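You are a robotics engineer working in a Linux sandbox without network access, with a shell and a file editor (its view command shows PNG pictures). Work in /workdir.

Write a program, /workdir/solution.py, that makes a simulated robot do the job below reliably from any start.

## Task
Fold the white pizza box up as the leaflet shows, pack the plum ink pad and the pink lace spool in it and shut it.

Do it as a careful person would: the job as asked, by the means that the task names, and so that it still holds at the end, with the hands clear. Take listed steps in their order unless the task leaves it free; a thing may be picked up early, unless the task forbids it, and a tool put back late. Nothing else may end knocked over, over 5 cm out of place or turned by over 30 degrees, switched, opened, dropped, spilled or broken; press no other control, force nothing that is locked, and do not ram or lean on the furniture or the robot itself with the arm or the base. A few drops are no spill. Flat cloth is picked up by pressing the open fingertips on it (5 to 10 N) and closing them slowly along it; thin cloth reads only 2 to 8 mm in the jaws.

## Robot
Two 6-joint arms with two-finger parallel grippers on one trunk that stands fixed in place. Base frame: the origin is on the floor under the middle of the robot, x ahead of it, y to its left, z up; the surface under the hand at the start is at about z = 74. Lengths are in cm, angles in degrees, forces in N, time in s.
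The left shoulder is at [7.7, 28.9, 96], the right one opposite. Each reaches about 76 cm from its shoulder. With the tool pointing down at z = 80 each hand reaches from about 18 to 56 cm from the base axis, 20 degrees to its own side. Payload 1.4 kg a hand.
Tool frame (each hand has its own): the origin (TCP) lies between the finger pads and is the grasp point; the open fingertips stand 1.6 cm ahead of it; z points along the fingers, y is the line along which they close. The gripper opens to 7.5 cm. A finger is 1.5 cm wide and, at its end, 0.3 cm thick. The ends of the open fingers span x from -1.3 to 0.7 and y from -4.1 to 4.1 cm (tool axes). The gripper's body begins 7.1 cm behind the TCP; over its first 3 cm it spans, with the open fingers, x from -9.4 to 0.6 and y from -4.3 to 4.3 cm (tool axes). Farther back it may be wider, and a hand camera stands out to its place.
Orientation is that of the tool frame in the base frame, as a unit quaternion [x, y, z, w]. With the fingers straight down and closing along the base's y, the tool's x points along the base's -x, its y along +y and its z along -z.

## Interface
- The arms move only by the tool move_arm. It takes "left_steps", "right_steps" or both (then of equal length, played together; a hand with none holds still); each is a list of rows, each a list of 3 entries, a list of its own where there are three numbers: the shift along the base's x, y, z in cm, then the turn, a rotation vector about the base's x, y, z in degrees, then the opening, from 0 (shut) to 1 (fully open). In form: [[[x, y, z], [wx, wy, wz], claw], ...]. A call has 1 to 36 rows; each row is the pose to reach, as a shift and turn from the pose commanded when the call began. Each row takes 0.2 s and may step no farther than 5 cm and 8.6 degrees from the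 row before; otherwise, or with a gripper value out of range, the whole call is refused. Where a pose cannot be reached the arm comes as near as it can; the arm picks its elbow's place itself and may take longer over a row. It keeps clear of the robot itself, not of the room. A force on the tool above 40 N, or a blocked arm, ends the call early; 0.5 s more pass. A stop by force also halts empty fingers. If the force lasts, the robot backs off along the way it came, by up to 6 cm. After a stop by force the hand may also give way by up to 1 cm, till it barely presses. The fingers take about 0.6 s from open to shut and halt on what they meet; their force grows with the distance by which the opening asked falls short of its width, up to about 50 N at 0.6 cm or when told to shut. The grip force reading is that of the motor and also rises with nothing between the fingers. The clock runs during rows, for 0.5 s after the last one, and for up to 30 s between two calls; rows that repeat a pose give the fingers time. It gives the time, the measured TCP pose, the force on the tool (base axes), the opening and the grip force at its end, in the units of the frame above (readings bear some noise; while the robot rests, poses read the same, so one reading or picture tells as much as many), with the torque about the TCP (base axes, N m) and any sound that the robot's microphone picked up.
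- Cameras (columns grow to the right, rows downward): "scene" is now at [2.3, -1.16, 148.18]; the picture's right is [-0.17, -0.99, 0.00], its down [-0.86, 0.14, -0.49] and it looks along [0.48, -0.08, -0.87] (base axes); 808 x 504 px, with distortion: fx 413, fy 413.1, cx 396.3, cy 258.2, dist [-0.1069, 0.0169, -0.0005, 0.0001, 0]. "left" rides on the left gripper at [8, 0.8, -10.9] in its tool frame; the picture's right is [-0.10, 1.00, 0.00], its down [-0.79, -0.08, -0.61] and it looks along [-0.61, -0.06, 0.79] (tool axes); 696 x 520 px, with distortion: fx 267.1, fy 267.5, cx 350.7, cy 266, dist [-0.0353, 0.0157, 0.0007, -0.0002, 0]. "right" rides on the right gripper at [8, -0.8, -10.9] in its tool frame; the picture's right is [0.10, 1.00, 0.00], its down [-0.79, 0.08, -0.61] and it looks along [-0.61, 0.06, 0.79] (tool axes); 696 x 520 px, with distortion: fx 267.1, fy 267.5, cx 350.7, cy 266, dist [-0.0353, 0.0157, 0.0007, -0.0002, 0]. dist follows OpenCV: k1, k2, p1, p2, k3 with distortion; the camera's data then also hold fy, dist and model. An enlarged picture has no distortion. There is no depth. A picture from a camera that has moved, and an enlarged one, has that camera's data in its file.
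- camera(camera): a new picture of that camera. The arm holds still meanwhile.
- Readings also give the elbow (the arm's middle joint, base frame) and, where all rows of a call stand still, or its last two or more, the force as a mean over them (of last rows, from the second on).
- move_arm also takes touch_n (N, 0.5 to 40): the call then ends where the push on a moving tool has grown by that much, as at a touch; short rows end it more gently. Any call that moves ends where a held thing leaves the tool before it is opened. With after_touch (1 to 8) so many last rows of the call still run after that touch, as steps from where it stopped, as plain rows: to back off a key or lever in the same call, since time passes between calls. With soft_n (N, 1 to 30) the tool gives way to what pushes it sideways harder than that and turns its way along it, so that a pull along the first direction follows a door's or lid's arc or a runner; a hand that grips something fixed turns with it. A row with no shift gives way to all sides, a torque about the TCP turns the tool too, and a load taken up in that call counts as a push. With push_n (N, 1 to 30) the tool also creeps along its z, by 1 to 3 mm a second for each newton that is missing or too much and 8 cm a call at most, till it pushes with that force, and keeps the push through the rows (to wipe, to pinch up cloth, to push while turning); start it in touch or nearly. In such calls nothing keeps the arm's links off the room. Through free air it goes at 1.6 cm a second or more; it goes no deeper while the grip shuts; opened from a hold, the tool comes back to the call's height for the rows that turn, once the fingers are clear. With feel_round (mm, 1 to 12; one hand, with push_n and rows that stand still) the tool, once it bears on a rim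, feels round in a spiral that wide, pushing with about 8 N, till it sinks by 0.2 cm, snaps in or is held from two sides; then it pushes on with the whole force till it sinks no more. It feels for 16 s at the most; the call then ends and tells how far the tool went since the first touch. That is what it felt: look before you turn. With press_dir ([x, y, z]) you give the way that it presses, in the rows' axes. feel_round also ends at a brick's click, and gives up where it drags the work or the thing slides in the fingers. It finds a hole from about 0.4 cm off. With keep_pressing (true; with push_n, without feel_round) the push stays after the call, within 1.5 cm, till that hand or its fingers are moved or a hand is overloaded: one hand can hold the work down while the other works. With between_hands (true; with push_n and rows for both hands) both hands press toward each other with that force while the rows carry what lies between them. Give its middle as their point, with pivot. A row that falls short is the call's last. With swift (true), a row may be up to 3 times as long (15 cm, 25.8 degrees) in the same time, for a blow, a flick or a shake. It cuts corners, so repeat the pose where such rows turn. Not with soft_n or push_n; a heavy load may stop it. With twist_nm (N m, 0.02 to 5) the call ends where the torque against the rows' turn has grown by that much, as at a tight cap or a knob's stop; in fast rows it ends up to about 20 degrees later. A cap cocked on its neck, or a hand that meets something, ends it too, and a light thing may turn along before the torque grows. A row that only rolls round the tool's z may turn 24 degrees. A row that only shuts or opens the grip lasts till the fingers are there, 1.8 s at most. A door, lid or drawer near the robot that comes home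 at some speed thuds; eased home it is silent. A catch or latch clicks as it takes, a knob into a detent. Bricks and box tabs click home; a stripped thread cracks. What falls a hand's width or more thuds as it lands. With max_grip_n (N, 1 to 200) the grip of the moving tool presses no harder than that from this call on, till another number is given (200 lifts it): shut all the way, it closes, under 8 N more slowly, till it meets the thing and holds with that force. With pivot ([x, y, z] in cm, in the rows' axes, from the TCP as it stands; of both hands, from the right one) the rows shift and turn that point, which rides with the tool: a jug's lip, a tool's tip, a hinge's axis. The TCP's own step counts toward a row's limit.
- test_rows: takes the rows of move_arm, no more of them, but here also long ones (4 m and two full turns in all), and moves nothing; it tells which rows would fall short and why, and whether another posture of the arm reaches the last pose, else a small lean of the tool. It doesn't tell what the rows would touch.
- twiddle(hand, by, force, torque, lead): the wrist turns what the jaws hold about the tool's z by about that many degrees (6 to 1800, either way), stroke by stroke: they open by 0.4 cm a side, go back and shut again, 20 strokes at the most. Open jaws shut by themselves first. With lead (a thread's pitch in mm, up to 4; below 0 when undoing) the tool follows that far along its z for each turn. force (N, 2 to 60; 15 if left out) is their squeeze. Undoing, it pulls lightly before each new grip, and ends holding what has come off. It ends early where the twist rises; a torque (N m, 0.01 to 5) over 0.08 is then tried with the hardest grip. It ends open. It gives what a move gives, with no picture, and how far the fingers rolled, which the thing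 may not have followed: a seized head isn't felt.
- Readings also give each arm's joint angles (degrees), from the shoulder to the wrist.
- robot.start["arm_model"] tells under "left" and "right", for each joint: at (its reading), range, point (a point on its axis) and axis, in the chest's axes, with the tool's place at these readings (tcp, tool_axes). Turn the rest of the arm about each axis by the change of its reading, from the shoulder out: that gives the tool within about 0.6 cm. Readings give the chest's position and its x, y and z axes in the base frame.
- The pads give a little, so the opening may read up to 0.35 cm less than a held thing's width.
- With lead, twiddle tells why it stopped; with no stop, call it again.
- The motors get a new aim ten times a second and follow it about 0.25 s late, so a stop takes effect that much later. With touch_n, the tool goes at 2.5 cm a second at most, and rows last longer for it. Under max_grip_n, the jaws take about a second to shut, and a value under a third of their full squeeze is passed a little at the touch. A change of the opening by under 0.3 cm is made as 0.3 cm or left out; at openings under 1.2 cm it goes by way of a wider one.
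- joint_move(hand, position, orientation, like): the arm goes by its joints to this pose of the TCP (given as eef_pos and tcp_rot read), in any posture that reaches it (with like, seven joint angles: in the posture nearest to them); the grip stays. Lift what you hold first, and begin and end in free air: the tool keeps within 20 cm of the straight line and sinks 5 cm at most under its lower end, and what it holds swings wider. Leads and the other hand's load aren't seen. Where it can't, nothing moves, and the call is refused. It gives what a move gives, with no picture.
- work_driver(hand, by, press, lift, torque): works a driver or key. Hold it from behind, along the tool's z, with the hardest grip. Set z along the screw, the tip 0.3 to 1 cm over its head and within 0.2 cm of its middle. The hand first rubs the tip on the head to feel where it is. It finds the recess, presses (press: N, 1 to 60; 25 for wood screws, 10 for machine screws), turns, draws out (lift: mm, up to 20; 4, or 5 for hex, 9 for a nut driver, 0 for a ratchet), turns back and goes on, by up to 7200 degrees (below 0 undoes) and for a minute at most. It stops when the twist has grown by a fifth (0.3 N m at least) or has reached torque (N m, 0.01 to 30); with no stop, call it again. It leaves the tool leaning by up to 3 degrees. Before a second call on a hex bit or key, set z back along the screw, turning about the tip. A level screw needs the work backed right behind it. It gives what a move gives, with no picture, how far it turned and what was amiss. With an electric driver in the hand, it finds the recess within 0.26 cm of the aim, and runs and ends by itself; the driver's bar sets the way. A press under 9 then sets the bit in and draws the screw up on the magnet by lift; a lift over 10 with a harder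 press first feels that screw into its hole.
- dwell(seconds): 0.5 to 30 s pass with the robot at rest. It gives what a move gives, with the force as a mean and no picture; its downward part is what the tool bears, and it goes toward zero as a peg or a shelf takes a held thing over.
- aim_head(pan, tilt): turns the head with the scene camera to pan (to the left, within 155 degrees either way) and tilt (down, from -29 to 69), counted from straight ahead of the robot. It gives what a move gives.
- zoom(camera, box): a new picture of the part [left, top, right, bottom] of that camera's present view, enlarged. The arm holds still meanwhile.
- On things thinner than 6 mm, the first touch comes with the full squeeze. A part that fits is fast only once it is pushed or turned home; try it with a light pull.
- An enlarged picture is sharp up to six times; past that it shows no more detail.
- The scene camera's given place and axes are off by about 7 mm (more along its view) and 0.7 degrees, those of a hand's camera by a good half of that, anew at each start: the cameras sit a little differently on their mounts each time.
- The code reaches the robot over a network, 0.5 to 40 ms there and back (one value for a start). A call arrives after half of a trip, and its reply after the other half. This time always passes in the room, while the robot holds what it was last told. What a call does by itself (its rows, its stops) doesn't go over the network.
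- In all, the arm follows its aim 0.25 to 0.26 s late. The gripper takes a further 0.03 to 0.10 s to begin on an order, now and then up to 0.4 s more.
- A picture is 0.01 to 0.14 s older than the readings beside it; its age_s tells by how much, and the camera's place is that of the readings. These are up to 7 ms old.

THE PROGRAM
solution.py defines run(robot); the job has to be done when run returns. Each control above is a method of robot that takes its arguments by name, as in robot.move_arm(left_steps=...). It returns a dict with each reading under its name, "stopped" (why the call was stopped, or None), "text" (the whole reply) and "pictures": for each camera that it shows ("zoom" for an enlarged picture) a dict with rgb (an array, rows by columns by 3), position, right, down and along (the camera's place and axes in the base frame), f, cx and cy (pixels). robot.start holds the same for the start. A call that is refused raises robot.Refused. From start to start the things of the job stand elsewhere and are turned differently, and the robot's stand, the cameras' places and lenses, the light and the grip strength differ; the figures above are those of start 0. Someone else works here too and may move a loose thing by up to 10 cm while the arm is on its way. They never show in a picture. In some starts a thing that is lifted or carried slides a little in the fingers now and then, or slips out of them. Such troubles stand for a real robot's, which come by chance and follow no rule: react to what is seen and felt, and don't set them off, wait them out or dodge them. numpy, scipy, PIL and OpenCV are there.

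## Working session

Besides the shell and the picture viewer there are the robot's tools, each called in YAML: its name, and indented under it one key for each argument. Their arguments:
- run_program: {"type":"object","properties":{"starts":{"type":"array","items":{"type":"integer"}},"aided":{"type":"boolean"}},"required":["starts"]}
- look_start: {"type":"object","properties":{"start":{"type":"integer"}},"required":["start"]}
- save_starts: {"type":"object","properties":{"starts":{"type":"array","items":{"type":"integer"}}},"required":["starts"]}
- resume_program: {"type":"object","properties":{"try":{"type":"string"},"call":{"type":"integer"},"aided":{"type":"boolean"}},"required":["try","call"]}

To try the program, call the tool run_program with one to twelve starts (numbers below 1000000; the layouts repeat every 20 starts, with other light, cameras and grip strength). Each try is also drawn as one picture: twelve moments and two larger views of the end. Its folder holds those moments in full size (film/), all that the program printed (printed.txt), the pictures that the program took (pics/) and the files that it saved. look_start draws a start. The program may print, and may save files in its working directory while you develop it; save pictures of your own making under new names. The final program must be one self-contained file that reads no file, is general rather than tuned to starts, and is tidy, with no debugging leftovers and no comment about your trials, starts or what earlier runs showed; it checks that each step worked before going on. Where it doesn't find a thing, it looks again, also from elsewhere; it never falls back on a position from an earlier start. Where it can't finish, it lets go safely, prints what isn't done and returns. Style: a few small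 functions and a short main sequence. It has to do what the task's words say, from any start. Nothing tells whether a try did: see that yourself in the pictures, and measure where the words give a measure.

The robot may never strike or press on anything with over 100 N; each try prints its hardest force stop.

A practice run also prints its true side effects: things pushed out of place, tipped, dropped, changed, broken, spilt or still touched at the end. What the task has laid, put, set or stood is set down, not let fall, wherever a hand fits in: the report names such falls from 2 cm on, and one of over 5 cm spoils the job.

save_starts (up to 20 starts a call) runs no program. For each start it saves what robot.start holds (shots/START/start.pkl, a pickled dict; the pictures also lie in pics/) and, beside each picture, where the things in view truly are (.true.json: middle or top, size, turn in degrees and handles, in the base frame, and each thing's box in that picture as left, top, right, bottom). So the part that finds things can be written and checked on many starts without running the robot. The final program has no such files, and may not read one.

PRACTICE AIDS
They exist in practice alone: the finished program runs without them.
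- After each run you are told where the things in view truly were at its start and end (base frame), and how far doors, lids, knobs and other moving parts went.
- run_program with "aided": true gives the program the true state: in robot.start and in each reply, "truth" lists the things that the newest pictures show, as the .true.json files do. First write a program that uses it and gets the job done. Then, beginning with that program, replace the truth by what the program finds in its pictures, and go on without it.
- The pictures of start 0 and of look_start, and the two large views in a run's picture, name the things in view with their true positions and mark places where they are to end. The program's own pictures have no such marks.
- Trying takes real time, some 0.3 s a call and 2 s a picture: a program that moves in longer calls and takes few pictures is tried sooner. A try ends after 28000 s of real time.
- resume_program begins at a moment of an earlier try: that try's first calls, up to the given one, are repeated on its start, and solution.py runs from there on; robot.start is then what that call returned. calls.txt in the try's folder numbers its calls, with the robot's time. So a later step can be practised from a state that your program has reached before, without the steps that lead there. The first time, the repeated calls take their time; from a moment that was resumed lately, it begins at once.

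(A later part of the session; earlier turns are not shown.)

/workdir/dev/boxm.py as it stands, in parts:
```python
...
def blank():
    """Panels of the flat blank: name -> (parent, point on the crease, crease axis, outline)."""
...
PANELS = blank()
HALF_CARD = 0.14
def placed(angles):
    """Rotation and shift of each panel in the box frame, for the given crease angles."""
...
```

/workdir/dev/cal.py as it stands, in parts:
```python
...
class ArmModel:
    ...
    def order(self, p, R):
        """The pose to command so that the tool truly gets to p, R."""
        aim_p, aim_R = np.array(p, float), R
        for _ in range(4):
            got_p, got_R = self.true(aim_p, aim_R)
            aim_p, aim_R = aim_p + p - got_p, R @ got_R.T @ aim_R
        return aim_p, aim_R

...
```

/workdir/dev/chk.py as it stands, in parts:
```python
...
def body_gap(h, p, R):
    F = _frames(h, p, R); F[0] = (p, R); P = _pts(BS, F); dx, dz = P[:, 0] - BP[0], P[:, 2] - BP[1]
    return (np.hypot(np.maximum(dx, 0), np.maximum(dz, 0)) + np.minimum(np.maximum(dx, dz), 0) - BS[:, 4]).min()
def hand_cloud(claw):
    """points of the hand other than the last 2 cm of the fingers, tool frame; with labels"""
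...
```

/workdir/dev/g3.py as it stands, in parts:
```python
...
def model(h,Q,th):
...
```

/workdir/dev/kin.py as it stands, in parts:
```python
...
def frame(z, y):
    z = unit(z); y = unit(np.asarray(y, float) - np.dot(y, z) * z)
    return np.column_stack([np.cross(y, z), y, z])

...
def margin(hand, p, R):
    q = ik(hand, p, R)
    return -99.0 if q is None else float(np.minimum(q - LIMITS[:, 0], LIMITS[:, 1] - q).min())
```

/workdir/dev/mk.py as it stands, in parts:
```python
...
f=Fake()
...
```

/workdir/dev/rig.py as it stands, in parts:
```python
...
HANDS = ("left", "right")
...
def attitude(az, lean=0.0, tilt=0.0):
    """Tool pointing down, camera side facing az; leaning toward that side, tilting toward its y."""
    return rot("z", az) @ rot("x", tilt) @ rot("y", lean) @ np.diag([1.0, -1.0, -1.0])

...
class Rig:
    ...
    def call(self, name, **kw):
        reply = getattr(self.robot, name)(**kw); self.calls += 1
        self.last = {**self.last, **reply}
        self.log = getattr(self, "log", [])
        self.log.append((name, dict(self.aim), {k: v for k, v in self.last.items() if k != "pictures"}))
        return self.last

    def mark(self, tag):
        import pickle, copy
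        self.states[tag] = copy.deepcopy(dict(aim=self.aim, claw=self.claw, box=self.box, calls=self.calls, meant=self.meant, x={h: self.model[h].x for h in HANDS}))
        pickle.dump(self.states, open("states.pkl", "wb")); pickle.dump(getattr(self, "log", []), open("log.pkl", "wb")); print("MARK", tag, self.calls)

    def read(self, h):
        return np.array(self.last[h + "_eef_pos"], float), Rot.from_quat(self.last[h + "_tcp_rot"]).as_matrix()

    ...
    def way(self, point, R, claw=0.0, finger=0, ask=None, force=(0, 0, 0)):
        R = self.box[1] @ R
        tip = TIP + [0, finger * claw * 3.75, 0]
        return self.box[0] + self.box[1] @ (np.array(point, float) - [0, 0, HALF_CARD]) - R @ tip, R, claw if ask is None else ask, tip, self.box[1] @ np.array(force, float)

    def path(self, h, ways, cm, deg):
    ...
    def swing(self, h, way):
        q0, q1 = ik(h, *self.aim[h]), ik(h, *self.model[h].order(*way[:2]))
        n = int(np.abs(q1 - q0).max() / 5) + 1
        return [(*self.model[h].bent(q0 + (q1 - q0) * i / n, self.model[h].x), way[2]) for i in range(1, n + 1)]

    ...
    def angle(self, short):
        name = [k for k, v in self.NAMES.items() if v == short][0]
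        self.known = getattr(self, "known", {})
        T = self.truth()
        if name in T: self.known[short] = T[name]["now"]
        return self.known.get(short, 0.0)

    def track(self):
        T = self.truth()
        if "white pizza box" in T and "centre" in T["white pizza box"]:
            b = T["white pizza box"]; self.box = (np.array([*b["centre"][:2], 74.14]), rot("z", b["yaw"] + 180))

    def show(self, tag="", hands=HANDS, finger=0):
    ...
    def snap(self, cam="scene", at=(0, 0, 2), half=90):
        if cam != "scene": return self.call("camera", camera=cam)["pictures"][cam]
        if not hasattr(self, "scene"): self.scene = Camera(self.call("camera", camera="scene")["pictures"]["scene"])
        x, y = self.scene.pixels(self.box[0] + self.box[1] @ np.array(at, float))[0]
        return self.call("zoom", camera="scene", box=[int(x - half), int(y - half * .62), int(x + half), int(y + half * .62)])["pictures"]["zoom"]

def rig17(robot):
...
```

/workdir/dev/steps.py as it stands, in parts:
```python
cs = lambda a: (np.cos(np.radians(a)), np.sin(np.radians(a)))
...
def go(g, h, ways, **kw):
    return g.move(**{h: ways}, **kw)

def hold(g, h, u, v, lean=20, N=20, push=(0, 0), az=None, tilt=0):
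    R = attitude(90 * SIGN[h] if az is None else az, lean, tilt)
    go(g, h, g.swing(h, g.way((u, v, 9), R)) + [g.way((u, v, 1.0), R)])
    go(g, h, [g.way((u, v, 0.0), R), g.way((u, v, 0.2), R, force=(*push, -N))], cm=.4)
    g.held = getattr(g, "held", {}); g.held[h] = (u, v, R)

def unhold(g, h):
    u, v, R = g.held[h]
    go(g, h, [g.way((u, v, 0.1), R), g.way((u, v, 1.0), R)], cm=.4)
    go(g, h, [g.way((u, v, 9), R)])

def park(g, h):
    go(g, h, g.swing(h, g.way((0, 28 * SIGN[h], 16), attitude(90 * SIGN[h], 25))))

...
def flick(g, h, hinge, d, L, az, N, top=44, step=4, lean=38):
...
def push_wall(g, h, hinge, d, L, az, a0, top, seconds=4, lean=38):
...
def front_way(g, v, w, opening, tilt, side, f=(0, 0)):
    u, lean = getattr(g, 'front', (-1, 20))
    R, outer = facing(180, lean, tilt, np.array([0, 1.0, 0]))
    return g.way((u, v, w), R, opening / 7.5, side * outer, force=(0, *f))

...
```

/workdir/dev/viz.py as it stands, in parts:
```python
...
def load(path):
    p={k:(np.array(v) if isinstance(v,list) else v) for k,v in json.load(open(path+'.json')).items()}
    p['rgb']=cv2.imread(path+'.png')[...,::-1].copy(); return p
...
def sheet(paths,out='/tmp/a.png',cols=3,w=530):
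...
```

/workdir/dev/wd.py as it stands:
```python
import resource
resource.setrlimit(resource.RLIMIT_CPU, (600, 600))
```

View /workdir/runs/039_start17/pics/140_zoom.png

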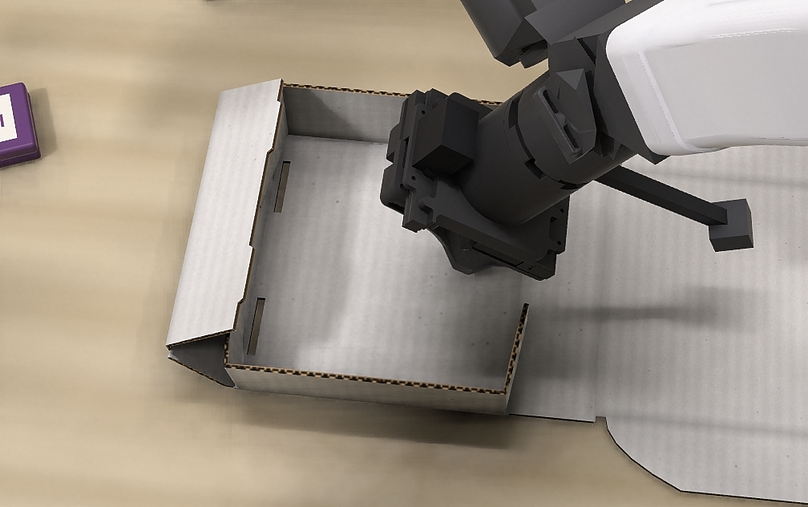

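View /workdir/start0/pics/000_scene.png

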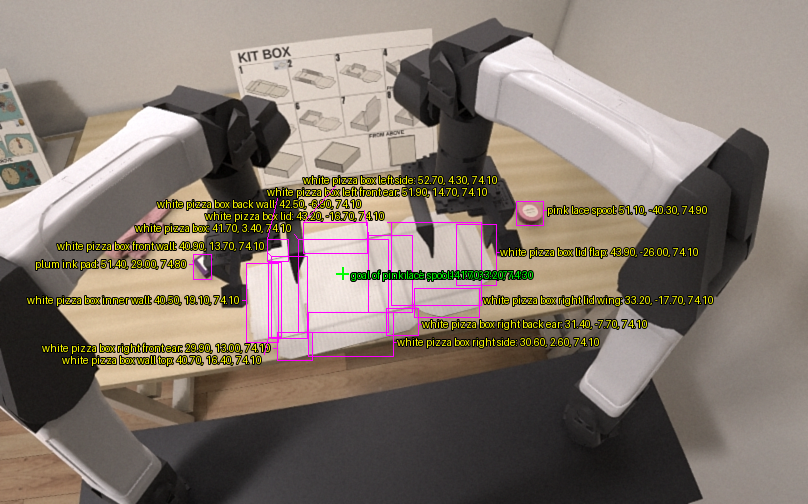

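```bash
cd /workdir
cat > dev/e28.py <<'EOF'
def on_inner(top, inner, r, N=0, T=0):
    (c1, n1), (c, n) = cs(top), cs(top + inner)
    return np.array([7.9 - .68 * n1 - r * n + .14 * c, .14 + 4.82 + .68 * c1 + r * c + .14 * n]), N * np.array([-c, -n]) + T * np.array([-n, c])

def run(robot):
    g = rig17(robot); g.expect = {"far": 84, "near": 84, **{f"{a} {b} ear": 82 for a in ("far", "near") for b in ("front", "back")}}
    g.front = (-1, 17); g.track(); h = "left"
    W = lambda v, w, opening, tilt, f=(0, 0): front_way(g, v, w, opening, tilt, -1, f)
    def P(top, inner, r, N, T, opening=7, tilt=24):
        (v, w), f = on_inner(top, inner, r, N, T)
        return W(v + .2, w, opening, tilt, f)
    go(g, h, [W(18, 12, 5, 20), W(18, 6.2, 5, 20)])
    go(g, h, [W(13, 6.2, 5, 20), W(10.5, 6.4, 5, 20, (-2, 0)), W(8.5, 6.6, 6, 22, (-4, 0))], cm=1.2); g.show("at", [h], -1)
    for top, N in ((40, 9), (55, 14), (70, 17), (85, 19), (92, 21)):
        go(g, h, [P(top, 10, 1.3, N, .15 * N)] * 2, cm=.6); g.show(f"top={top}", [h], -1)
    g.call("dwell", seconds=5); g.show("dwelt", [h], -1); g.mark("pressed")
    for inner, r, N in ((15, 2.0, 16), (25, 2.8, 12), (35, 3.4, 10)):
        go(g, h, [P(90, inner, r, N, .8 * N, 6, 22)] * 2, cm=.6); g.show(f"inner={inner}", [h], -1)
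    g.mark("slid")
    for inner in (45, 60, 72, 82):
        (v, w), f = on_inner(88, inner, 3.5, 8, 4); tilt = np.interp(inner, (35, 60, 82), (20, 10, 0))
        go(g, h, [W(v, w, (8.1 - v) / cs(tilt)[0], tilt, (0, f[1]))] * 3, cm=.6); g.show(f"inner={inner}", [h], -1)
    g.mark("nearly")
    go(g, h, [front_way(g, 7.56, 1.3, 0, 0, 0, (0, -3))] * 6, max_grip_n=25); g.show("pinched", [h], -1); g.mark("pinched")
    go(g, h, [front_way(g, 7.56, 1.0, 0, 0, 0, (0, -12))] * 3); g.show("pulled", [h], -1)
    go(g, h, [front_way(g, 7.56, w, 3, 0, 0) for w in (1.3, 1.3, 1.3, 1.3)]); g.show("released", [])
EOF
timeout 120 python3 dev/mk.py dev/../e28.py 039_start17 lifted 2>&1 | tail -5; timeout 120 python3 dev/mk.py e28.py 039_start17 lifted
```

```text
Traceback (most recent call last):
  File "/workdir/dev/mk.py", line 10, in <module>
    src+=state+open(D+sys.argv[1]).read()
               ~~~~^^^^^^^^^^^^^^^
FileNotFoundError: [Errno 2] No such file or directory: '/workdir/dev/dev/../e28.py'
resume call 91
dry ok, rows 80
run:540 {'TRUE': (2.3, '')}
run:540 {'TRUE': (1.8, '')}
run:542 {'TRUE': (2.0, '')}
run:543 {'TRUE': (2.0, '')}
run:544 {'TRUE': (2.0, '')}
```

resume_program:
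  try: "039_start17"
  call: 91
  aided: true

```text
start 17: the program ran to its end; ended at 316 s after 18 calls; force stops 0; side effects: kit box is still touched; kit box front is still touched; kit box inner is still touched; picture: runs/040_start17/film.png
truly, at the start (base frame, cm): white pizza box middle [36.2, 5.1, 74.1], turned 178.0 degrees; plum ink pad middle [47.3, 34.3, 74.8], turned -69.0 degrees; white pizza box inside top [36.2, 4.9, 74.3], turned 178.0 degrees; pink lace spool middle [47.8, -30.7, 74.9], turned -83.0 degrees; white pizza box wall top middle [36.7, 18.2, 74.1], turned to -0.0 degrees (shut 90.0, open 0.0); white pizza box front wall middle [36.6, 15.4, 74.1], turned to -0.0 degrees (shut 90.0, open 0.0); white pizza box inner wall middle [36.8, 20.9, 74.1], turned to 0.0 degrees (shut 90.0, open 0.0); white pizza box lid middle [35.5, -15.0, 74.1], turned to 0.0 degrees (shut 90.0, open 0.0); white pizza box back wall middle [35.8, -5.2, 74.1], turned to -0.0 degrees (shut 90.0, open 0.0); white pizza box right lid wing middle [25.4, -14.9, 74.1], turned to 0.0 degrees (shut 90.0, open 0.0); white pizza box right back ear middle [24.8, -4.8, 74.1], turned to 0.0 degrees (shut 90.0, open 0.0); white pizza box right front ear middle [25.5, 16.0, 74.1], turned to -0.0 degrees (shut 90.0, open 0.0); white pizza box left front ear middle [47.6, 15.2, 74.1], turned to -0.0 degrees (shut 90.0, open 0.0); white pizza box lid flap middle [35.1, -24.3, 74.1], turned to 0.0 degrees (shut 90.0, open 0.0); white pizza box left lid wing middle [45.5, -15.7, 74.1], turned to 0.0 degrees (shut 90.0, open 0.0); white pizza box left back ear middle [46.9, -5.6, 74.1], turned to 0.0 degrees (shut 90.0, open 0.0)
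truly, at the end (base frame, cm): white pizza box middle [40.0, 7.2, 74.1], turned 179.0 degrees; plum ink pad middle [47.3, 34.3, 74.8], turned -69.0 degrees; white pizza box inside top [40.0, 7.0, 74.3], turned 179.0 degrees; pink lace spool middle [47.8, -30.7, 74.9], turned -83.0 degrees; white pizza box inner wall middle [40.1, 13.5, 77.0], turned to 71.8 degrees (shut 90.0, open 0.0); white pizza box front wall middle [40.1, 15.2, 76.6], turned to 88.0 degrees (shut 90.0, open 0.0); white pizza box wall top middle [40.1, 14.9, 79.0], turned to 82.2 degrees (shut 90.0, open 0.0); white pizza box right front ear middle [34.3, 14.9, 76.6], turned to 89.4 degrees (shut 90.0, open 0.0); white pizza box back wall middle [39.9, -3.1, 74.2], turned to 0.0 degrees (shut 90.0, open 0.0); white pizza box left back ear middle [45.9, -0.8, 76.6], turned to 82.4 degrees (shut 90.0, open 0.0); white pizza box right back ear middle [33.9, -0.6, 76.6], turned to 82.7 degrees (shut 90.0, open 0.0); white pizza box left front ear middle [45.9, 14.7, 76.6], turned to 89.5 degrees (shut 90.0, open 0.0); white pizza box left side middle [48.7, 7.1, 76.6], turned to 88.7 degrees (shut 90.0, open 0.0); white pizza box right side middle [31.3, 7.3, 76.6], turned to 88.6 degrees (shut 90.0, open 0.0); white pizza box lid middle [39.7, -12.9, 74.2], turned to -0.0 degrees (shut 90.0, open 0.0); white pizza box left lid wing middle [49.7, -13.4, 74.2], turned to 0.1 degrees (shut 90.0, open 0.0)
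truly, parts that move: white pizza box wall top turns from 90 (shut) to 0 (open) degrees: -0 at the start, -0 to 97.4 on the way, 82.2 at the end; white pizza box front wall turns from 90 (shut) to 0 (open) degrees: -0 at the start, -0 to 91.8 on the way, 88 at the end; white pizza box inner wall turns from 90 (shut) to 0 (open) degrees: 0 at the start, 0 to 84.1 on the way, 71.8 at the end; white pizza box lid turns from 90 (shut) to 0 (open) degrees: 0 at the start, 0 to 0 on the way, -0 at the end; white pizza box back wall turns from 90 (shut) to 0 (open) degrees: -0 at the start, -0 to -0 on the way, 0 at the end; white pizza box right lid wing turns from 90 (shut) to 0 (open) degrees: 0 at the start, 0 to 0.1 on the way, 0.1 at the end; white pizza box right back ear turns from 90 (shut) to 0 (open) degrees: 0 at the start, 0 to 82.8 on the way, 82.7 at the end; white pizza box right front ear turns from 90 (shut) to 0 (open) degrees: -0 at the start, -0 to 99.5 on the way, 89.4 at the end
at#93 L[-1.11 7.98 7.02] f[1.1 -4.2 -3. ]|3 w6.0 box[0. 0. -0.] -2 t0 far=82 near=80 fFe=88 nFe=88 fBe=82 nBe=83 front=84 top=26 inner=3
top=40#94 L[-1.07 6.27 6.62] f[-0.9 -3.2 -3.6]|5 w7.0 box[0. 0. -0.] -2 t0 fFe=98 nFe=98 front=91 top=43 inner=6
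top=55#95 L[-1.04 5.97 6.21] f[-1. -4.3 -9.5]|11 w7.0 box[0. 0. -0.] -2 t0 fFe=101 nFe=100 top=48 inner=13
top=70#96 L[-1.01 5.78 5.81] f[-0.5 -3.3 -15.5]|16 w7.0 box[0. 0. -0.] -2 t0 near=82 fFe=100 inner=28
top=85#97 L[-0.82 6.34 4.56] f[-3. 4.8 -10. ]|10 w7.0 box[0. 0. -0.] -2 t0 far=89 near=89 fFe=89 nFe=89 front=86 top=85 inner=37
top=92#98 L[-1.06 6.95 3.56] f[-5.4 10.9 -3.2]|11 w7.0 box[-0.1 0.2 -0. ] -1 t0 front=89 top=97 inner=60
dwelt#99 L[-1.2 7.08 3.47] f[-5.1 10.2 -3.5]|11 w7.0 box[-0.1 0.3 -0. ] -1 t0 
MARK pressed 99
inner=15#100 L[-3.33 5.94 3.26] f[-1.5 2.3 -0.3]|2 w6.0 box[-0.1 0.5 -0. ] -1 t0 top=91 inner=49
inner=25#101 L[-3.28 5.85 2.73] f[1.2 -1.3 -6.6]|5 w6.0 box[-0.1 0.5 -0. ] -1 t0 inner=54
inner=35#102 L[-3.23 5.84 1.95] f[1.9 -1.4 -7.6]|11 w6.0 box[-0.1 0.5 -0. ] -1 t0 top=93 inner=57
MARK slid 102
inner=45#103 L[-2.72 5.51 1.94] f[1.2 0.1 -3.7]|3 w3.7 box[-0.1 0.5 -0. ] -1 t0 inner=53
inner=60#104 L[-2.57 5.76 1.7 ] f[1.9 -0.2 -6.1]|3 w2.9 box[-0.1 0.5 -0. ] -1 t0 inner=58
inner=72#105 L[-2.64 6.35 1.37] f[1.9 0.2 -4. ]|5 w2.2 box[-0.1 0.5 -0. ] -1 t0 inner=67
inner=82#106 L[-2.67 6.27 1.36] f[2.7 0.5 -5.8]|6 w2.2 box[-0.1 0.5 -0. ] -1 t0 top=91 inner=70
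MARK nearly 106
pinched#107 L[-2.62 6.63 1.38] f[4.3 -1.1 -10.8]|9 w1.9 box[-0.1 0.5 -0. ] -1 t0 top=81 inner=83
MARK pinched 107
pulled#108 L[-2.53 6.63 1.27] f[4.5 -2.3 -24.3]|26 w1.9 box[-0.1 0.5 -0. ] -1 t0 
released#109 box[-0.1 0.5 -0. ] -1 t0 inner=72
```

```bash
cd /workdir
cat > dev/e29.py <<'EOF'
def run(robot):
    g = rig17(robot); g.expect = {"far": 84, "near": 84, **{f"{a} {b} ear": 82 for a in ("far", "near") for b in ("front", "back")}}
    g.front = (-1, 17); h = "left"
    for opening in (1.7, 1.3, 0.9, 0.55):
        go(g, h, [front_way(g, 7.56, 1.3, opening, 0, 0, (0, -3))] * 4, max_grip_n=200); g.show(f"o={opening} grip={g.last['left_grip_force']}", [h], -1)
    print(g.last["text"][:1500])
    g.mark("pinched")
    go(g, h, [front_way(g, 7.56, 1.3, 4.5, 0, 0)] * 5); g.show("released", [])
    go(g, h, [front_way(g, 7.56, 12, 4.5, 0, 0)]); g.show("released", [])
    park(g, "left"); unhold(g, "right") if hasattr(g, "held") else go(g, "right", [g.way((0, -4, 10), attitude(-90, 32))]); park(g, "right"); g.snap(half=130); g.show("end", []); g.mark("rolled")
EOF
timeout 120 python3 dev/mk.py e29.py 040_start17 nearly
```

```text
resume call 106
dry ok, rows 70
run:523 {'TRUE': (2.1, '')}
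run:523 {'TRUE': (2.1, '')}
run:523 {'TRUE': (2.1, '')}
run:523 {'TRUE': (2.1, '')}
run:526 {'TRUE': (1.8, '')}
run:527 {'TRUE': (2.2, '')}
```

resume_program:
  try: "040_start17"
  call: 106
  aided: true

```text
start 17: the program ran to its end; ended at 332 s after 11 calls; force stops 0; side effects: none; picture: runs/041_start17/film.png
truly, at the start (base frame, cm): white pizza box middle [36.2, 5.1, 74.1], turned 178.0 degrees; plum ink pad middle [47.3, 34.3, 74.8], turned -69.0 degrees; white pizza box inside top [36.2, 4.9, 74.3], turned 178.0 degrees; pink lace spool middle [47.8, -30.7, 74.9], turned -83.0 degrees; white pizza box wall top middle [36.7, 18.2, 74.1], turned to -0.0 degrees (shut 90.0, open 0.0); white pizza box front wall middle [36.6, 15.4, 74.1], turned to -0.0 degrees (shut 90.0, open 0.0); white pizza box inner wall middle [36.8, 20.9, 74.1], turned to 0.0 degrees (shut 90.0, open 0.0); white pizza box lid middle [35.5, -15.0, 74.1], turned to 0.0 degrees (shut 90.0, open 0.0); white pizza box back wall middle [35.8, -5.2, 74.1], turned to -0.0 degrees (shut 90.0, open 0.0); white pizza box right lid wing middle [25.4, -14.9, 74.1], turned to 0.0 degrees (shut 90.0, open 0.0); white pizza box right back ear middle [24.8, -4.8, 74.1], turned to 0.0 degrees (shut 90.0, open 0.0); white pizza box right front ear middle [25.5, 16.0, 74.1], turned to -0.0 degrees (shut 90.0, open 0.0); white pizza box left front ear middle [47.6, 15.2, 74.1], turned to -0.0 degrees (shut 90.0, open 0.0); white pizza box lid flap middle [35.1, -24.3, 74.1], turned to 0.0 degrees (shut 90.0, open 0.0); white pizza box left lid wing middle [45.5, -15.7, 74.1], turned to 0.0 degrees (shut 90.0, open 0.0); white pizza box left back ear middle [46.9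, -5.6, 74.1], turned to 0.0 degrees (shut 90.0, open 0.0)
truly, at the end (base frame, cm): white pizza box middle [40.0, 7.2, 74.2], turned 179.0 degrees; plum ink pad middle [47.3, 34.3, 74.8], turned -69.0 degrees; white pizza box inside top [40.0, 7.1, 74.3], turned 179.0 degrees; pink lace spool middle [47.8, -30.7, 74.9], turned -83.0 degrees; white pizza box lid flap middle [39.6, -22.2, 74.2], turned to 0.0 degrees (shut 90.0, open 0.0); white pizza box lid middle [39.7, -12.9, 74.2], turned to -0.0 degrees (shut 90.0, open 0.0); white pizza box right lid wing middle [29.7, -13.0, 74.2], turned to 0.1 degrees (shut 90.0, open 0.0); white pizza box left lid wing middle [49.8, -13.3, 74.2], turned to 0.1 degrees (shut 90.0, open 0.0); white pizza box wall top middle [40.1, 14.8, 79.0], turned to 79.5 degrees (shut 90.0, open 0.0); white pizza box front wall middle [40.1, 15.2, 76.6], turned to 89.5 degrees (shut 90.0, open 0.0); white pizza box inner wall middle [40.1, 14.5, 76.7], turned to 99.5 degrees (shut 90.0, open 0.0); white pizza box back wall middle [39.9, -3.1, 74.2], turned to 0.0 degrees (shut 90.0, open 0.0); white pizza box left front ear middle [45.9, 14.8, 76.6], turned to 89.6 degrees (shut 90.0, open 0.0); white pizza box right front ear middle [34.4, 14.9, 76.6], turned to 89.6 degrees (shut 90.0, open 0.0); white pizza box right back ear middle [33.9, -0.6, 76.6], turned to 82.7 degrees (shut 90.0, open 0.0); white pizza box left back ear middle [45.9, -0.8, 76.6], turned to 82.4 degrees (shut 90.0, open 0.0)
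truly, parts that move: white pizza box wall top turns from 90 (shut) to 0 (open) degrees: -0 at the start, -0 to 97.4 on the way, 79.5 at the end; white pizza box front wall turns from 90 (shut) to 0 (open) degrees: -0 at the start, -0 to 91.8 on the way, 89.5 at the end; white pizza box inner wall turns from 90 (shut) to 0 (open) degrees: 0 at the start, 0 to 101.1 on the way, 99.5 at the end; white pizza box lid turns from 90 (shut) to 0 (open) degrees: 0 at the start, 0 to 0 on the way, -0 at the end; white pizza box back wall turns from 90 (shut) to 0 (open) degrees: -0 at the start, -0 to -0 on the way, 0 at the end; white pizza box right lid wing turns from 90 (shut) to 0 (open) degrees: 0 at the start, 0 to 0.1 on the way, 0.1 at the end; white pizza box right back ear turns from 90 (shut) to 0 (open) degrees: 0 at the start, 0 to 82.8 on the way, 82.7 at the end; white pizza box right front ear turns from 90 (shut) to 0 (open) degrees: -0 at the start, -0 to 99.5 on the way, 89.6 at the end
STOPPED stopped in row 3 (left hand): the held thing left the tool; the commanded pose is now the measured one []
o=1.7 grip=0.5#107 L[-1.65 6.84 1.26] f[0. 0. 0.]|1 w1.7 box[-0.1 0.5 -0. ] -1 t0 far=89 near=89 fFe=90 nFe=90 fBe=82 nBe=83 front=90 top=78 inner=101
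o=1.3 grip=0.0#108 L[-1.6 7.27 1.04] f[-0.1 -0. 1.2]|2 w1.3 box[-0.1 0.5 -0. ] -1 t0 
SOUND heard: click, click
o=0.9 grip=5.9#109 L[-1.57 7.6 1.04] f[-0.1 -0.4 1.1]|3 w0.9 box[-0.1 0.5 0.1] -1 t0 top=80
o=0.55 grip=38.5#110 L[-1.57 7.61 1.05] f[-0.1 -0.4 0.9]|2 w0.9 box[-0.1 0.5 0.1] -1 t0 
t: 318.0
left_eef_pos: [38.63, 13.33, 77.84]
left_tcp_rot: [-0.001, 0.981, -0.041, 0.189]
left_wrist_force: [-1.2, 1.3, 0.6]
left_mean force: [-1.57, 1.28, -0.03]
left_moment: [-0.1, 0.04, 0.08]
left_width: 0.87
left_grip_force: 38.5
left_joint angles: [26.5, 26.3, 0.0, 122.7, 9.4, 95.4, 25.7]
left_elbow: [18.3, 23.9, 119.69]
right_eef_pos: [39.77, 3.05, 76.12]
right_tcp_rot: [-0.661, 0.688, 0.22, 0.202]
right_wrist_force: [-1.4, -1.4, 2.8]
right_mean force: [-0.55, -1.34, 4.26]
right_moment: [0.0, -0.02, -0.02]
right_width: 0.0
right_grip_force: 7.7
right_joint angles: [38.5, 45.5, 0.0, 95.9, 15.8, 63.0, -43.6]
right_elbow: [22.29, -17.01, 114.47]
left joints allow a turn about the tool's z of: [150.0, -90.0]
chest position: [0.01, 0.02, 95.99]
chest axes: [[1.0, 0.0, 0.0], [0.0, 1.0, 0.0], [0.0, 0.0, 1.0]]
head pan, tilt: [5.0, 63.0]
MARK pinched 110
released#111 box[-0.1 0.5 -0. ] -1 t0 inner=100
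released#112 box[-0.1 0.5 -0. ] -1 t0 
end#117 box[-0.1 0.5 0.1] -1 t0 
MARK rolled 117
```

```bash
cd /workdir
ls runs/041_start17/pics; ls runs/00[1-4]*/pics | head -60; ls *.png /tmp/*.png 2>/dev/null
```

```text
155_scene.json
155_scene.png
156_zoom.json
156_zoom.png
runs/002_start17/pics:
000_left.json
000_left.png
000_right.json
000_right.png
000_scene.json
000_scene.png
003_scene.json
003_scene.png
004_zoom.json
004_zoom.png
005_zoom.json
005_zoom.png
006_zoom.json
006_zoom.png
007_zoom.json
007_zoom.png
008_zoom.json
008_zoom.png
010_scene.json
010_scene.png
011_zoom.json
011_zoom.png

runs/003_start17/pics:
000_left.json
000_left.png
000_right.json
000_right.png
000_scene.json
000_scene.png
003_scene.json
003_scene.png
005_zoom.json
005_zoom.png
008_zoom.json
008_zoom.png
010_zoom.json
010_zoom.png
013_zoom.json
013_zoom.png
017_left.json
017_left.png
018_scene.json
018_scene.png
020_left.json
020_left.png
021_scene.json
021_scene.png
023_left.json
023_left.png
024_scene.json
024_scene.png
026_left.json
026_left.png
027_scene.json
027_scene.png
029_left.json
029_left.png
030_scene.json
/tmp/a.png
/tmp/b.png
/tmp/m0.png
/tmp/m12.png
/tmp/m16.png
/tmp/m4.png
/tmp/m8.png
```

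```bash
cd /workdir; python3 - <<'EOF'
import sys; sys.path.insert(0,'dev')
from viz import *
P='runs/002_start17/pics/'
sheet([P+f'{n}_zoom.png' for n in ('004','005','006','007','008')]+['runs/041_start17/pics/156_zoom.png'],cols=2,w=800)
EOF
```

```text
(no output)
```

View /tmp/a.png

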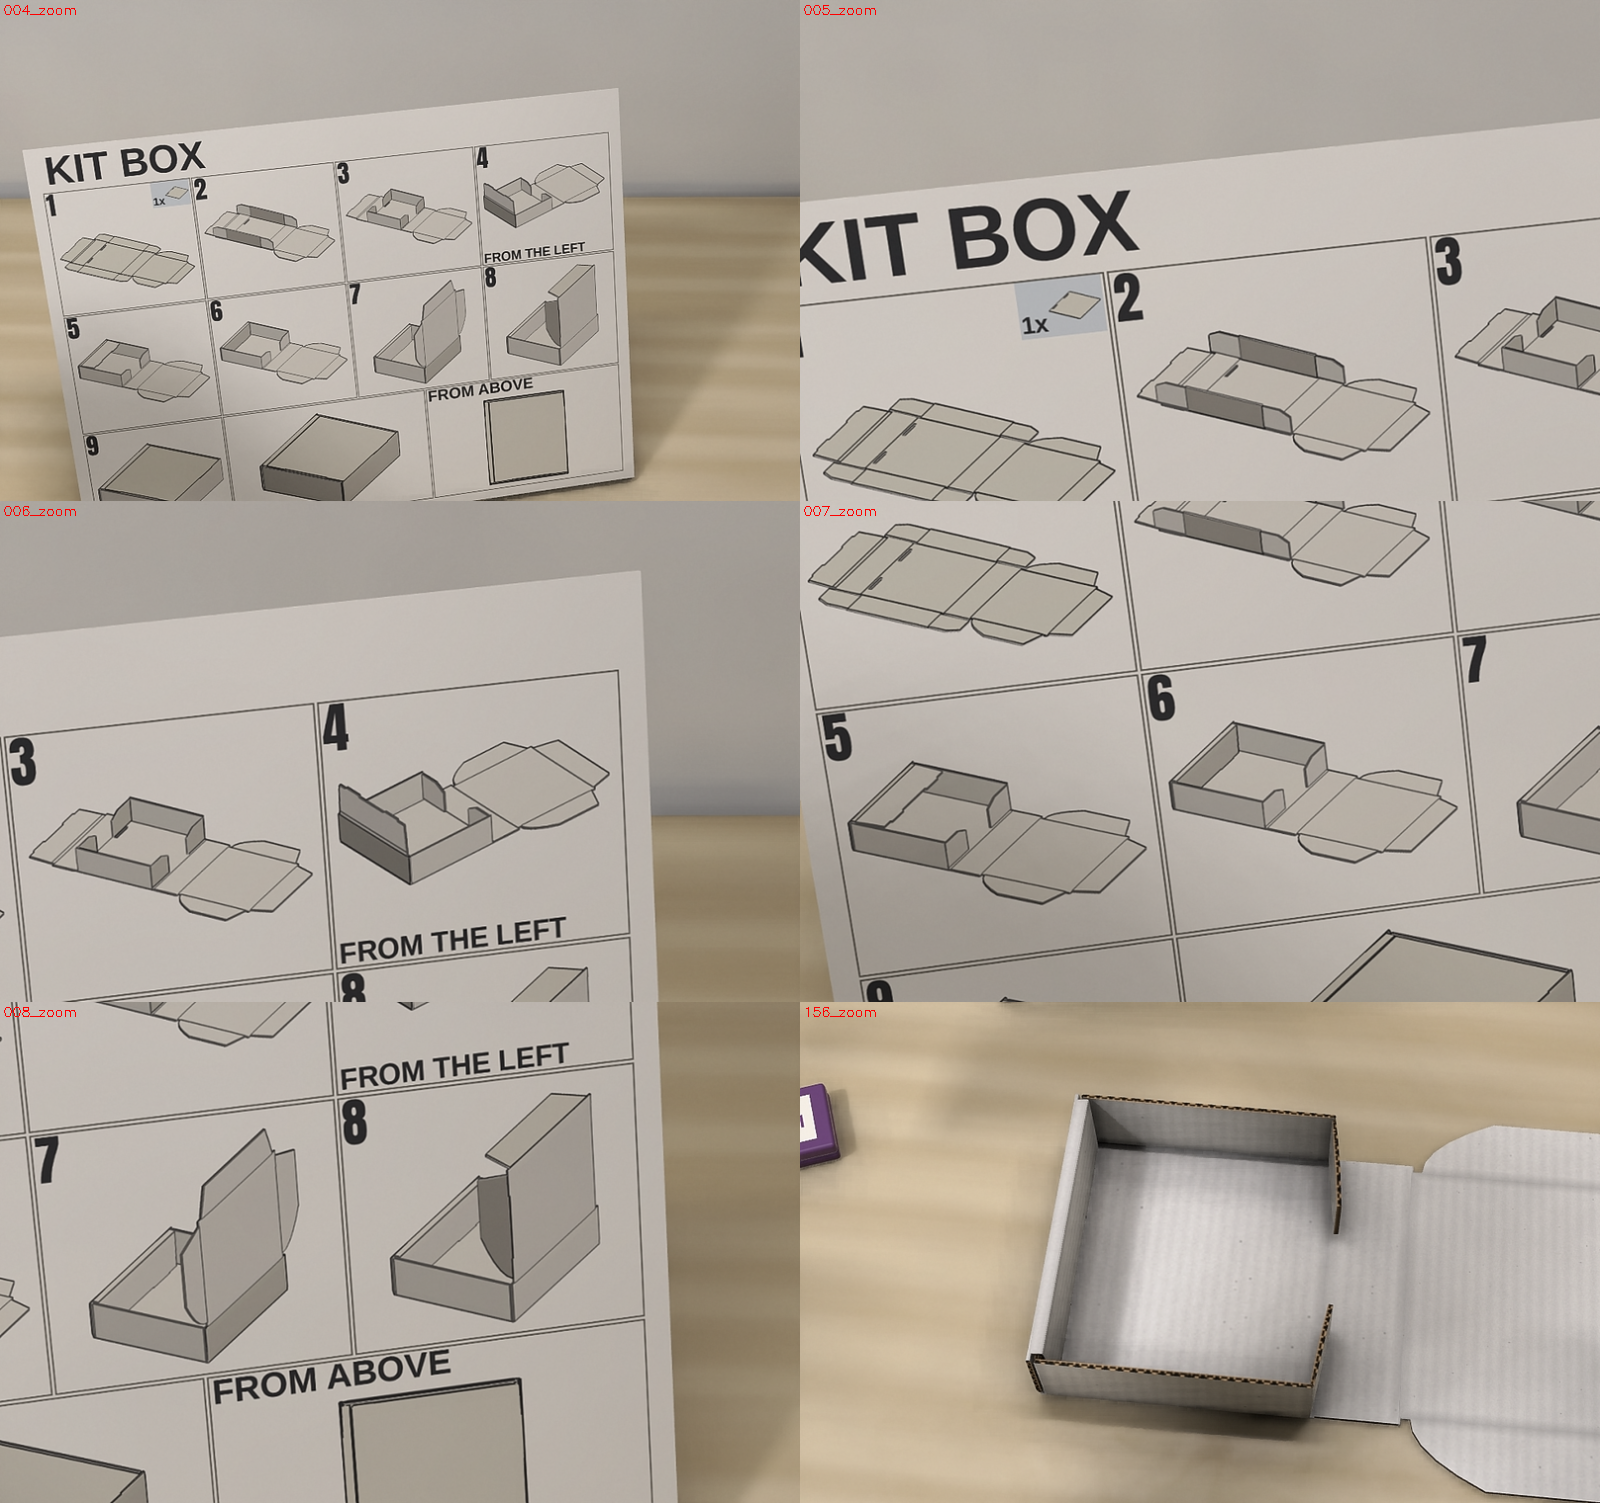

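```bash
cd /workdir; export XS="(38,40,42)" YS="(0,7,14)"; timeout 500 python3 dev/fmap.py \
'hold(g,"left",6.5,-21,N=19,push=(-6,0),tilt=12,lean=38); flick(g,"right",(-8.22,-21.6),(-1,0),3.93,-90,13)' \
'hold(g,"left",2.5,-20,N=19,push=(-6,0),tilt=6,lean=38); push_wall(g,"right",(-8.22,-21.6),(-1,0),3.93,-90,20,155)' \
'hold(g,"right",-6.5,-21.4,N=19,push=(6,0),tilt=10,lean=38); flick(g,"left",(8.22,-21),(1,0),3.93,90,13); push_wall(g,"left",(8.22,-21),(1,0),3.93,90,20,155)' \
'hold(g,"left",0,-15,N=19,push=(0,-6),lean=32); flick(g,"right",(0,-27.5),(0,-1),3.88,180,13,lean=25); push_wall(g,"right",(0,-27.5),(0,-1),3.88,180,20,160,lean=20)'
```

```text
hold(g,"left",6.5,-21,N=19,push=(-6,0),tilt=12,lean=38); flick(g,"right",(-8.22,-21.6),(-1,0),3.93,-90,13)
         x=38       |    x=40       |    x=42      
y=  0      ---     |      ---     |      ---    
y=  7      ---     |      ---     |      ---    
y= 14  28  5.9  0.7  2.1 |  26  7.9  0.7  2.1 |      ---    
hold(g,"left",2.5,-20,N=19,push=(-6,0),tilt=6,lean=38); push_wall(g,"right",(-8.22,-21.6),(-1,0),3.93,-90,20,155)
         x=38       |    x=40       |    x=42      
y=  0      ---     |      ---     |      ---    
y=  7  18  3.8  0.8  2.7 |  23  5.8  0.7  2.7 |  28  7.8  0.7  2.7
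y= 14  24  3.8  1.0  2.7 |  28  5.8  0.9  2.7 |  33  7.9  0.8  2.7
hold(g,"right",-6.5,-21.4,N=19,push=(6,0),tilt=10,lean=38); flick(g,"left",(8.22,-21),(1,0),3.93,90,13); push_wall(g,"left",(8.22,-21),(1,0),3.93,90,20,155)
         x=38       |    x=40       |    x=42      
y=  0      ---     |      ---     |      ---    
y=  7      ---     |      ---     |      ---    
y= 14  30  9.2  2.5  7.1 |      ---     |      ---    
hold(g,"left",0,-15,N=19,push=(0,-6),lean=32); flick(g,"right",(0,-27.5),(0,-1),3.88,180,13,lean=25); push_wall(g,"right",(0,-27.5),(0,-1),3.88,180,20,160,lean=20)
         x=38       |    x=40       |    x=42      
y=  0  37  6.7  2.3  2.6 |  42  8.7  2.2  2.6 |  39  9.9  2.1  2.6
y=  7  38  7.0  2.1  2.6 |  43  9.0  2.0  2.6 |  48  9.9  1.9  2.6
y= 14  44  7.0  1.7  2.6 |  49  9.0  1.7  2.6 |  53  9.9  1.7  2.6
```

```bash
cd /workdir; cat >> dev/steps.py <<'EOF'

def on_panel(g, panel, angles, point, into, flip, opening=0.0, force=(0, 0, 0)):
    """Fingers on both faces of a panel; point and direction as on the flat blank."""
    R, t = placed(angles)[panel]
    return g.way(R @ [*point, 0] + t + [0, 0, HALF_CARD], R @ frame([*cs(into), 0], [0, 0, flip]), opening / 7.5, force=force)
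EOF
cat > /tmp/w.py <<'EOF'
import pickle,numpy as np,itertools
D='/workdir/dev/'
G={'STATE':None}; exec(''.join(open(D+f).read()+'\n' for f in ['kin.py','boxm.py','cal.py','rig.py','steps.py','chk.py']),G); globals().update(G)
class R: start=pickle.load(open('/workdir/shots/17/start.pkl','rb'))
g=Rig(R)
base={'far':89,'near':89,'front':90,'top':80,'inner':100,**{f"{a} {b} ear":85 for a in("far","near") for b in("front","back")}}
C=hand_cloud(0.04)
def gap(X,ang,names):
    old=dict(PANELS); P=placed(ang); best=99
    for name in names:
        Rr,t=P[name]; Y=(X-t)@Rr; poly=np.array(PANELS[name][3]); a,b=poly,np.roll(poly,-1,0); e=b-a
        d=Y[:,None,:2]-a; k=np.clip((d*e).sum(2)/(e*e).sum(1),0,1); side=np.linalg.norm(d-k[...,None]*e,axis=2).min(1)
        inside=(((a[:,1]>Y[:,1:2])!=(b[:,1]>Y[:,1:2]))&(Y[:,:1]<a[:,0]+(Y[:,1:2]-a[:,1])*e[:,0]/(e[:,1]+1e-12))).sum(1)%2==1
        best=min(best,np.where(inside,Y[:,2],np.hypot(side,Y[:,2])).min()-.14)
    return best
if __name__=='__main__':
  for lid in (0,38):
    for s,wing in((1,'far wing'),(-1,'near wing')):
      for h in HANDS:
        for flip in(1,-1):
          for lam in(-15,0,15,30):
            out=[]
            for xy in((38,0),(40,0),(38,7),(40,7)):
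                g.box=(np.array([*xy,74.14]),np.eye(3)); m=[];b=[]
                for a in np.linspace(0,150,11):
                    ang={**base,'back':52,'lid':lid,wing:a}
                    x=frame([*cs(90+s*lam),0],[0,0,flip])[:,0]; away=x[0]*s>0
                    w=on_panel(g,wing,ang,(s*(8.22+(3.3 if away else 1.8)),-23.4),90+s*lam,flip)
                    try: p,Rm=g.model[h].order(*w[:2]); m.append(margin(h,p,Rm)); b.append(body_gap(h,p,Rm))
                    except Exception: m.append(-99); b.append(0)
                out.append('%4.0f(%4.0f,%4.0f) b%.0f'%(min(m),m[0],m[-1],min(min(b),9)))
            X=(w[0]+C[:,:3]@w[1].T-g.box[0])
            if max(float(o[:4]) for o in out)>-25: print(lid,wing,h,'away' if away else 'toward',lam,' | '.join(out),'flap gap %.1f'%gap(X,ang,['flap','lid']))
EOF
timeout 550 python3 /tmp/w.py
```

```text
0 far wing right toward 0  -23(  25, -23) b9 |  -24(  19, -24) b9 |  -10(  31, -10) b9 |  -11(  26, -11) b9 flap gap -2.9
0 near wing right toward 15  -38( -38,  28) b3 |  -39( -39,  25) b4 |  -13( -13,  33) b3 |  -17( -17,  31) b4 flap gap -2.1
0 near wing right toward 30  -18( -18,  11) b1 |  -22( -22,   8) b2 |   -0(  -0,  13) b1 |   -4(  -4,   9) b2 flap gap -1.2
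38 far wing right toward -15   -5(  29,  -5) b9 |   -6(  25,  -6) b9 |   -1(  19,  -1) b9 |   -9(  11,  -9) b9 flap gap -3.8
38 near wing left away -15  -99( -99,  10) b0 |  -99( -99,   8) b0 |   -8(   6,  24) b9 |  -14(   2,  23) b9 flap gap -4.5
38 near wing left away 0    4(   7,   9) b9 |  -99(   2,   6) b0 |   18(  19,  21) b9 |   16(  17,  19) b9 flap gap -3.6
38 near wing left away 15    6(  21,   6) b9 |    1(  19,   1) b9 |   16(  31,  16) b9 |   13(  30,  13) b9 flap gap -3.4
38 near wing left away 30   -1(  31,  -1) b9 |  -99(  32, -99) b0 |    8(  41,   8) b9 |    4(  42,   4) b9 flap gap -1.7
38 near wing right toward -15  -22( -22,  44) b9 |  -24( -24,  43) b9 |  -13( -13,  41) b9 |  -15( -15,  40) b9 flap gap -3.8
38 near wing right toward 0  -14( -14,  25) b8 |  -17( -17,  24) b9 |   -5(  -5,  20) b8 |   -8(  -8,  18) b9 flap gap -2.9
38 near wing right toward 15   -6(  -6,   6) b6 |  -10( -10,   3) b6 |   -5(   2,  -3) b6 |  -10(  -2,  -8) b7 flap gap -2.1
38 near wing right toward 30  -14(   1, -14) b3 |  -20(  -4, -20) b4 |  -99(   7, -99) b0 |  -99(   3, -99) b0 flap gap -1.2
```

```bash
cd /workdir; cat > dev/e30.py <<'EOF'
def run(robot):
    g = rig17(robot); g.expect = {"far": 89, "near": 89, "front": 90, "top": 80, "inner": 100, **{f"{a} {b} ear": 85 for a in ("far", "near") for b in ("front", "back")}}
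    for s, name, full, spot, az, lean, tilt in ((1, "fW", "far wing", (-5, -17.5), 180, 15, 22), (-1, "nW", "near wing", (3, -17.5), 150, 5, 24)):
        g.track(); hold(g, "left", *spot, N=19, push=(6 * s, 0), az=az, tilt=tilt, lean=lean); g.show("held", ["left"]); g.mark("held" + name)
        at = ((s * 8.22, -18.6), (s, 0), 3.93, -90)
        for N in (13, 15):
            g.track(); flick(g, "right", *at, N)
            if g.angle(name) > 6: break
        else: return
        g.expect[full] = 20
        g.track(); push_wall(g, "right", (s * 8.22, -20), *at[1:], g.angle(name), 145, 8); g.expect[full] = 86
        go(g, "right", [g.way((s * 12, -24, 11), attitude(-90, 35))]); go(g, "right", g.swing("right", g.way((0, -38, 14), attitude(-90, 25)))); unhold(g, "left")
    g.mark("wings")
    g.track(); hold(g, "left", 0, -16, N=19, push=(0, -6), az=180, tilt=22, lean=15); g.show("held", ["left"]); g.track()
    flick(g, "right", (0, -27.5), (0, -1), 3.88, 180, 13, lean=20); g.mark("flapflick")
    if g.angle("flap") < 6: return
    g.track(); push_wall(g, "right", (0, -27.5), (0, -1), 3.88, 180, g.angle("flap"), 155, 8, lean=20)
    go(g, "right", [g.way((0, -33, 11), attitude(180, 20))]); unhold(g, "left"); park(g, "left"); g.snap(at=(0, -10, 2), half=170); g.mark("flap")
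EOF
timeout 120 python3 dev/mk.py e30.py 041_start17 rolled
```

```text
resume call 117
flick:438<run:530 {'TRUE': (1.4, '')}
flick:439<run:530 {'TRUE': (2.1, '')}
flick:440<run:530 {'TRUE': (1.6, '')}
flick:441<run:530 {'TRUE': (1.4, ''), 'arms': (0.8, '')}
flick:442<run:530 {'arms': (0.8, ''), 'TRUE': (1.3, '')}
push_wall:458<run:534 {'TRUE': (1.0, '')}
push_wall:460<run:534 {'TRUE': (1.1, '')}Traceback (most recent call last):
  File "/workdir/dev/mk.py", line 51, in <module>
    with contextlib.redirect_stdout(io.StringIO()): G['run'](f)
                                                    ~~~~~~~~^^^
  File "/workdir/solution.py", line 527, in run
    g.track(); hold(g, "left", *spot, N=19, push=(6 * s, 0), az=az, tilt=tilt, lean=lean); g.show("held", ["left"]); g.mark("held" + name)
               ~~~~^^^^^^^^^^^^^^^^^^^^^^^^^^^^^^^^^^^^^^^^^^^^^^^^^^^^^^^^^^^^^^^^^^^^^^
  File "/workdir/solution.py", line 414, in hold
    go(g, h, g.swing(h, g.way((u, v, 9), R)) + [g.way((u, v, 1.0), R)])
             ~~~~~~~^^^^^^^^^^^^^^^^^^^^^^^^
  File "/workdir/solution.py", line 325, in swing
    q0, q1 = ik(h, *self.aim[h]), ik(h, *self.model[h].order(*way[:2]))
                                         ~~~~~~~~~~~~~~~~~~~^^^^^^^^^^
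  File "/workdir/solution.py", line 207, in order
    got_p, got_R = self.true(aim_p, aim_R)
                   ~~~~~~~~~^^^^^^^^^^^^^^
  File "/workdir/solution.py", line 201, in true
    return self.bent(ik(self.hand, p, R), self.x)
           ~~~~~~~~~^^^^^^^^^^^^^^^^^^^^^^^^^^^^^
  File "/workdir/solution.py", line 193, in bent
    wrist = -np.sin(np.radians(q[1] + q[2] + q[3] - 180))
                               ~^^^
TypeError: 'NoneType' object is not subscriptable
```

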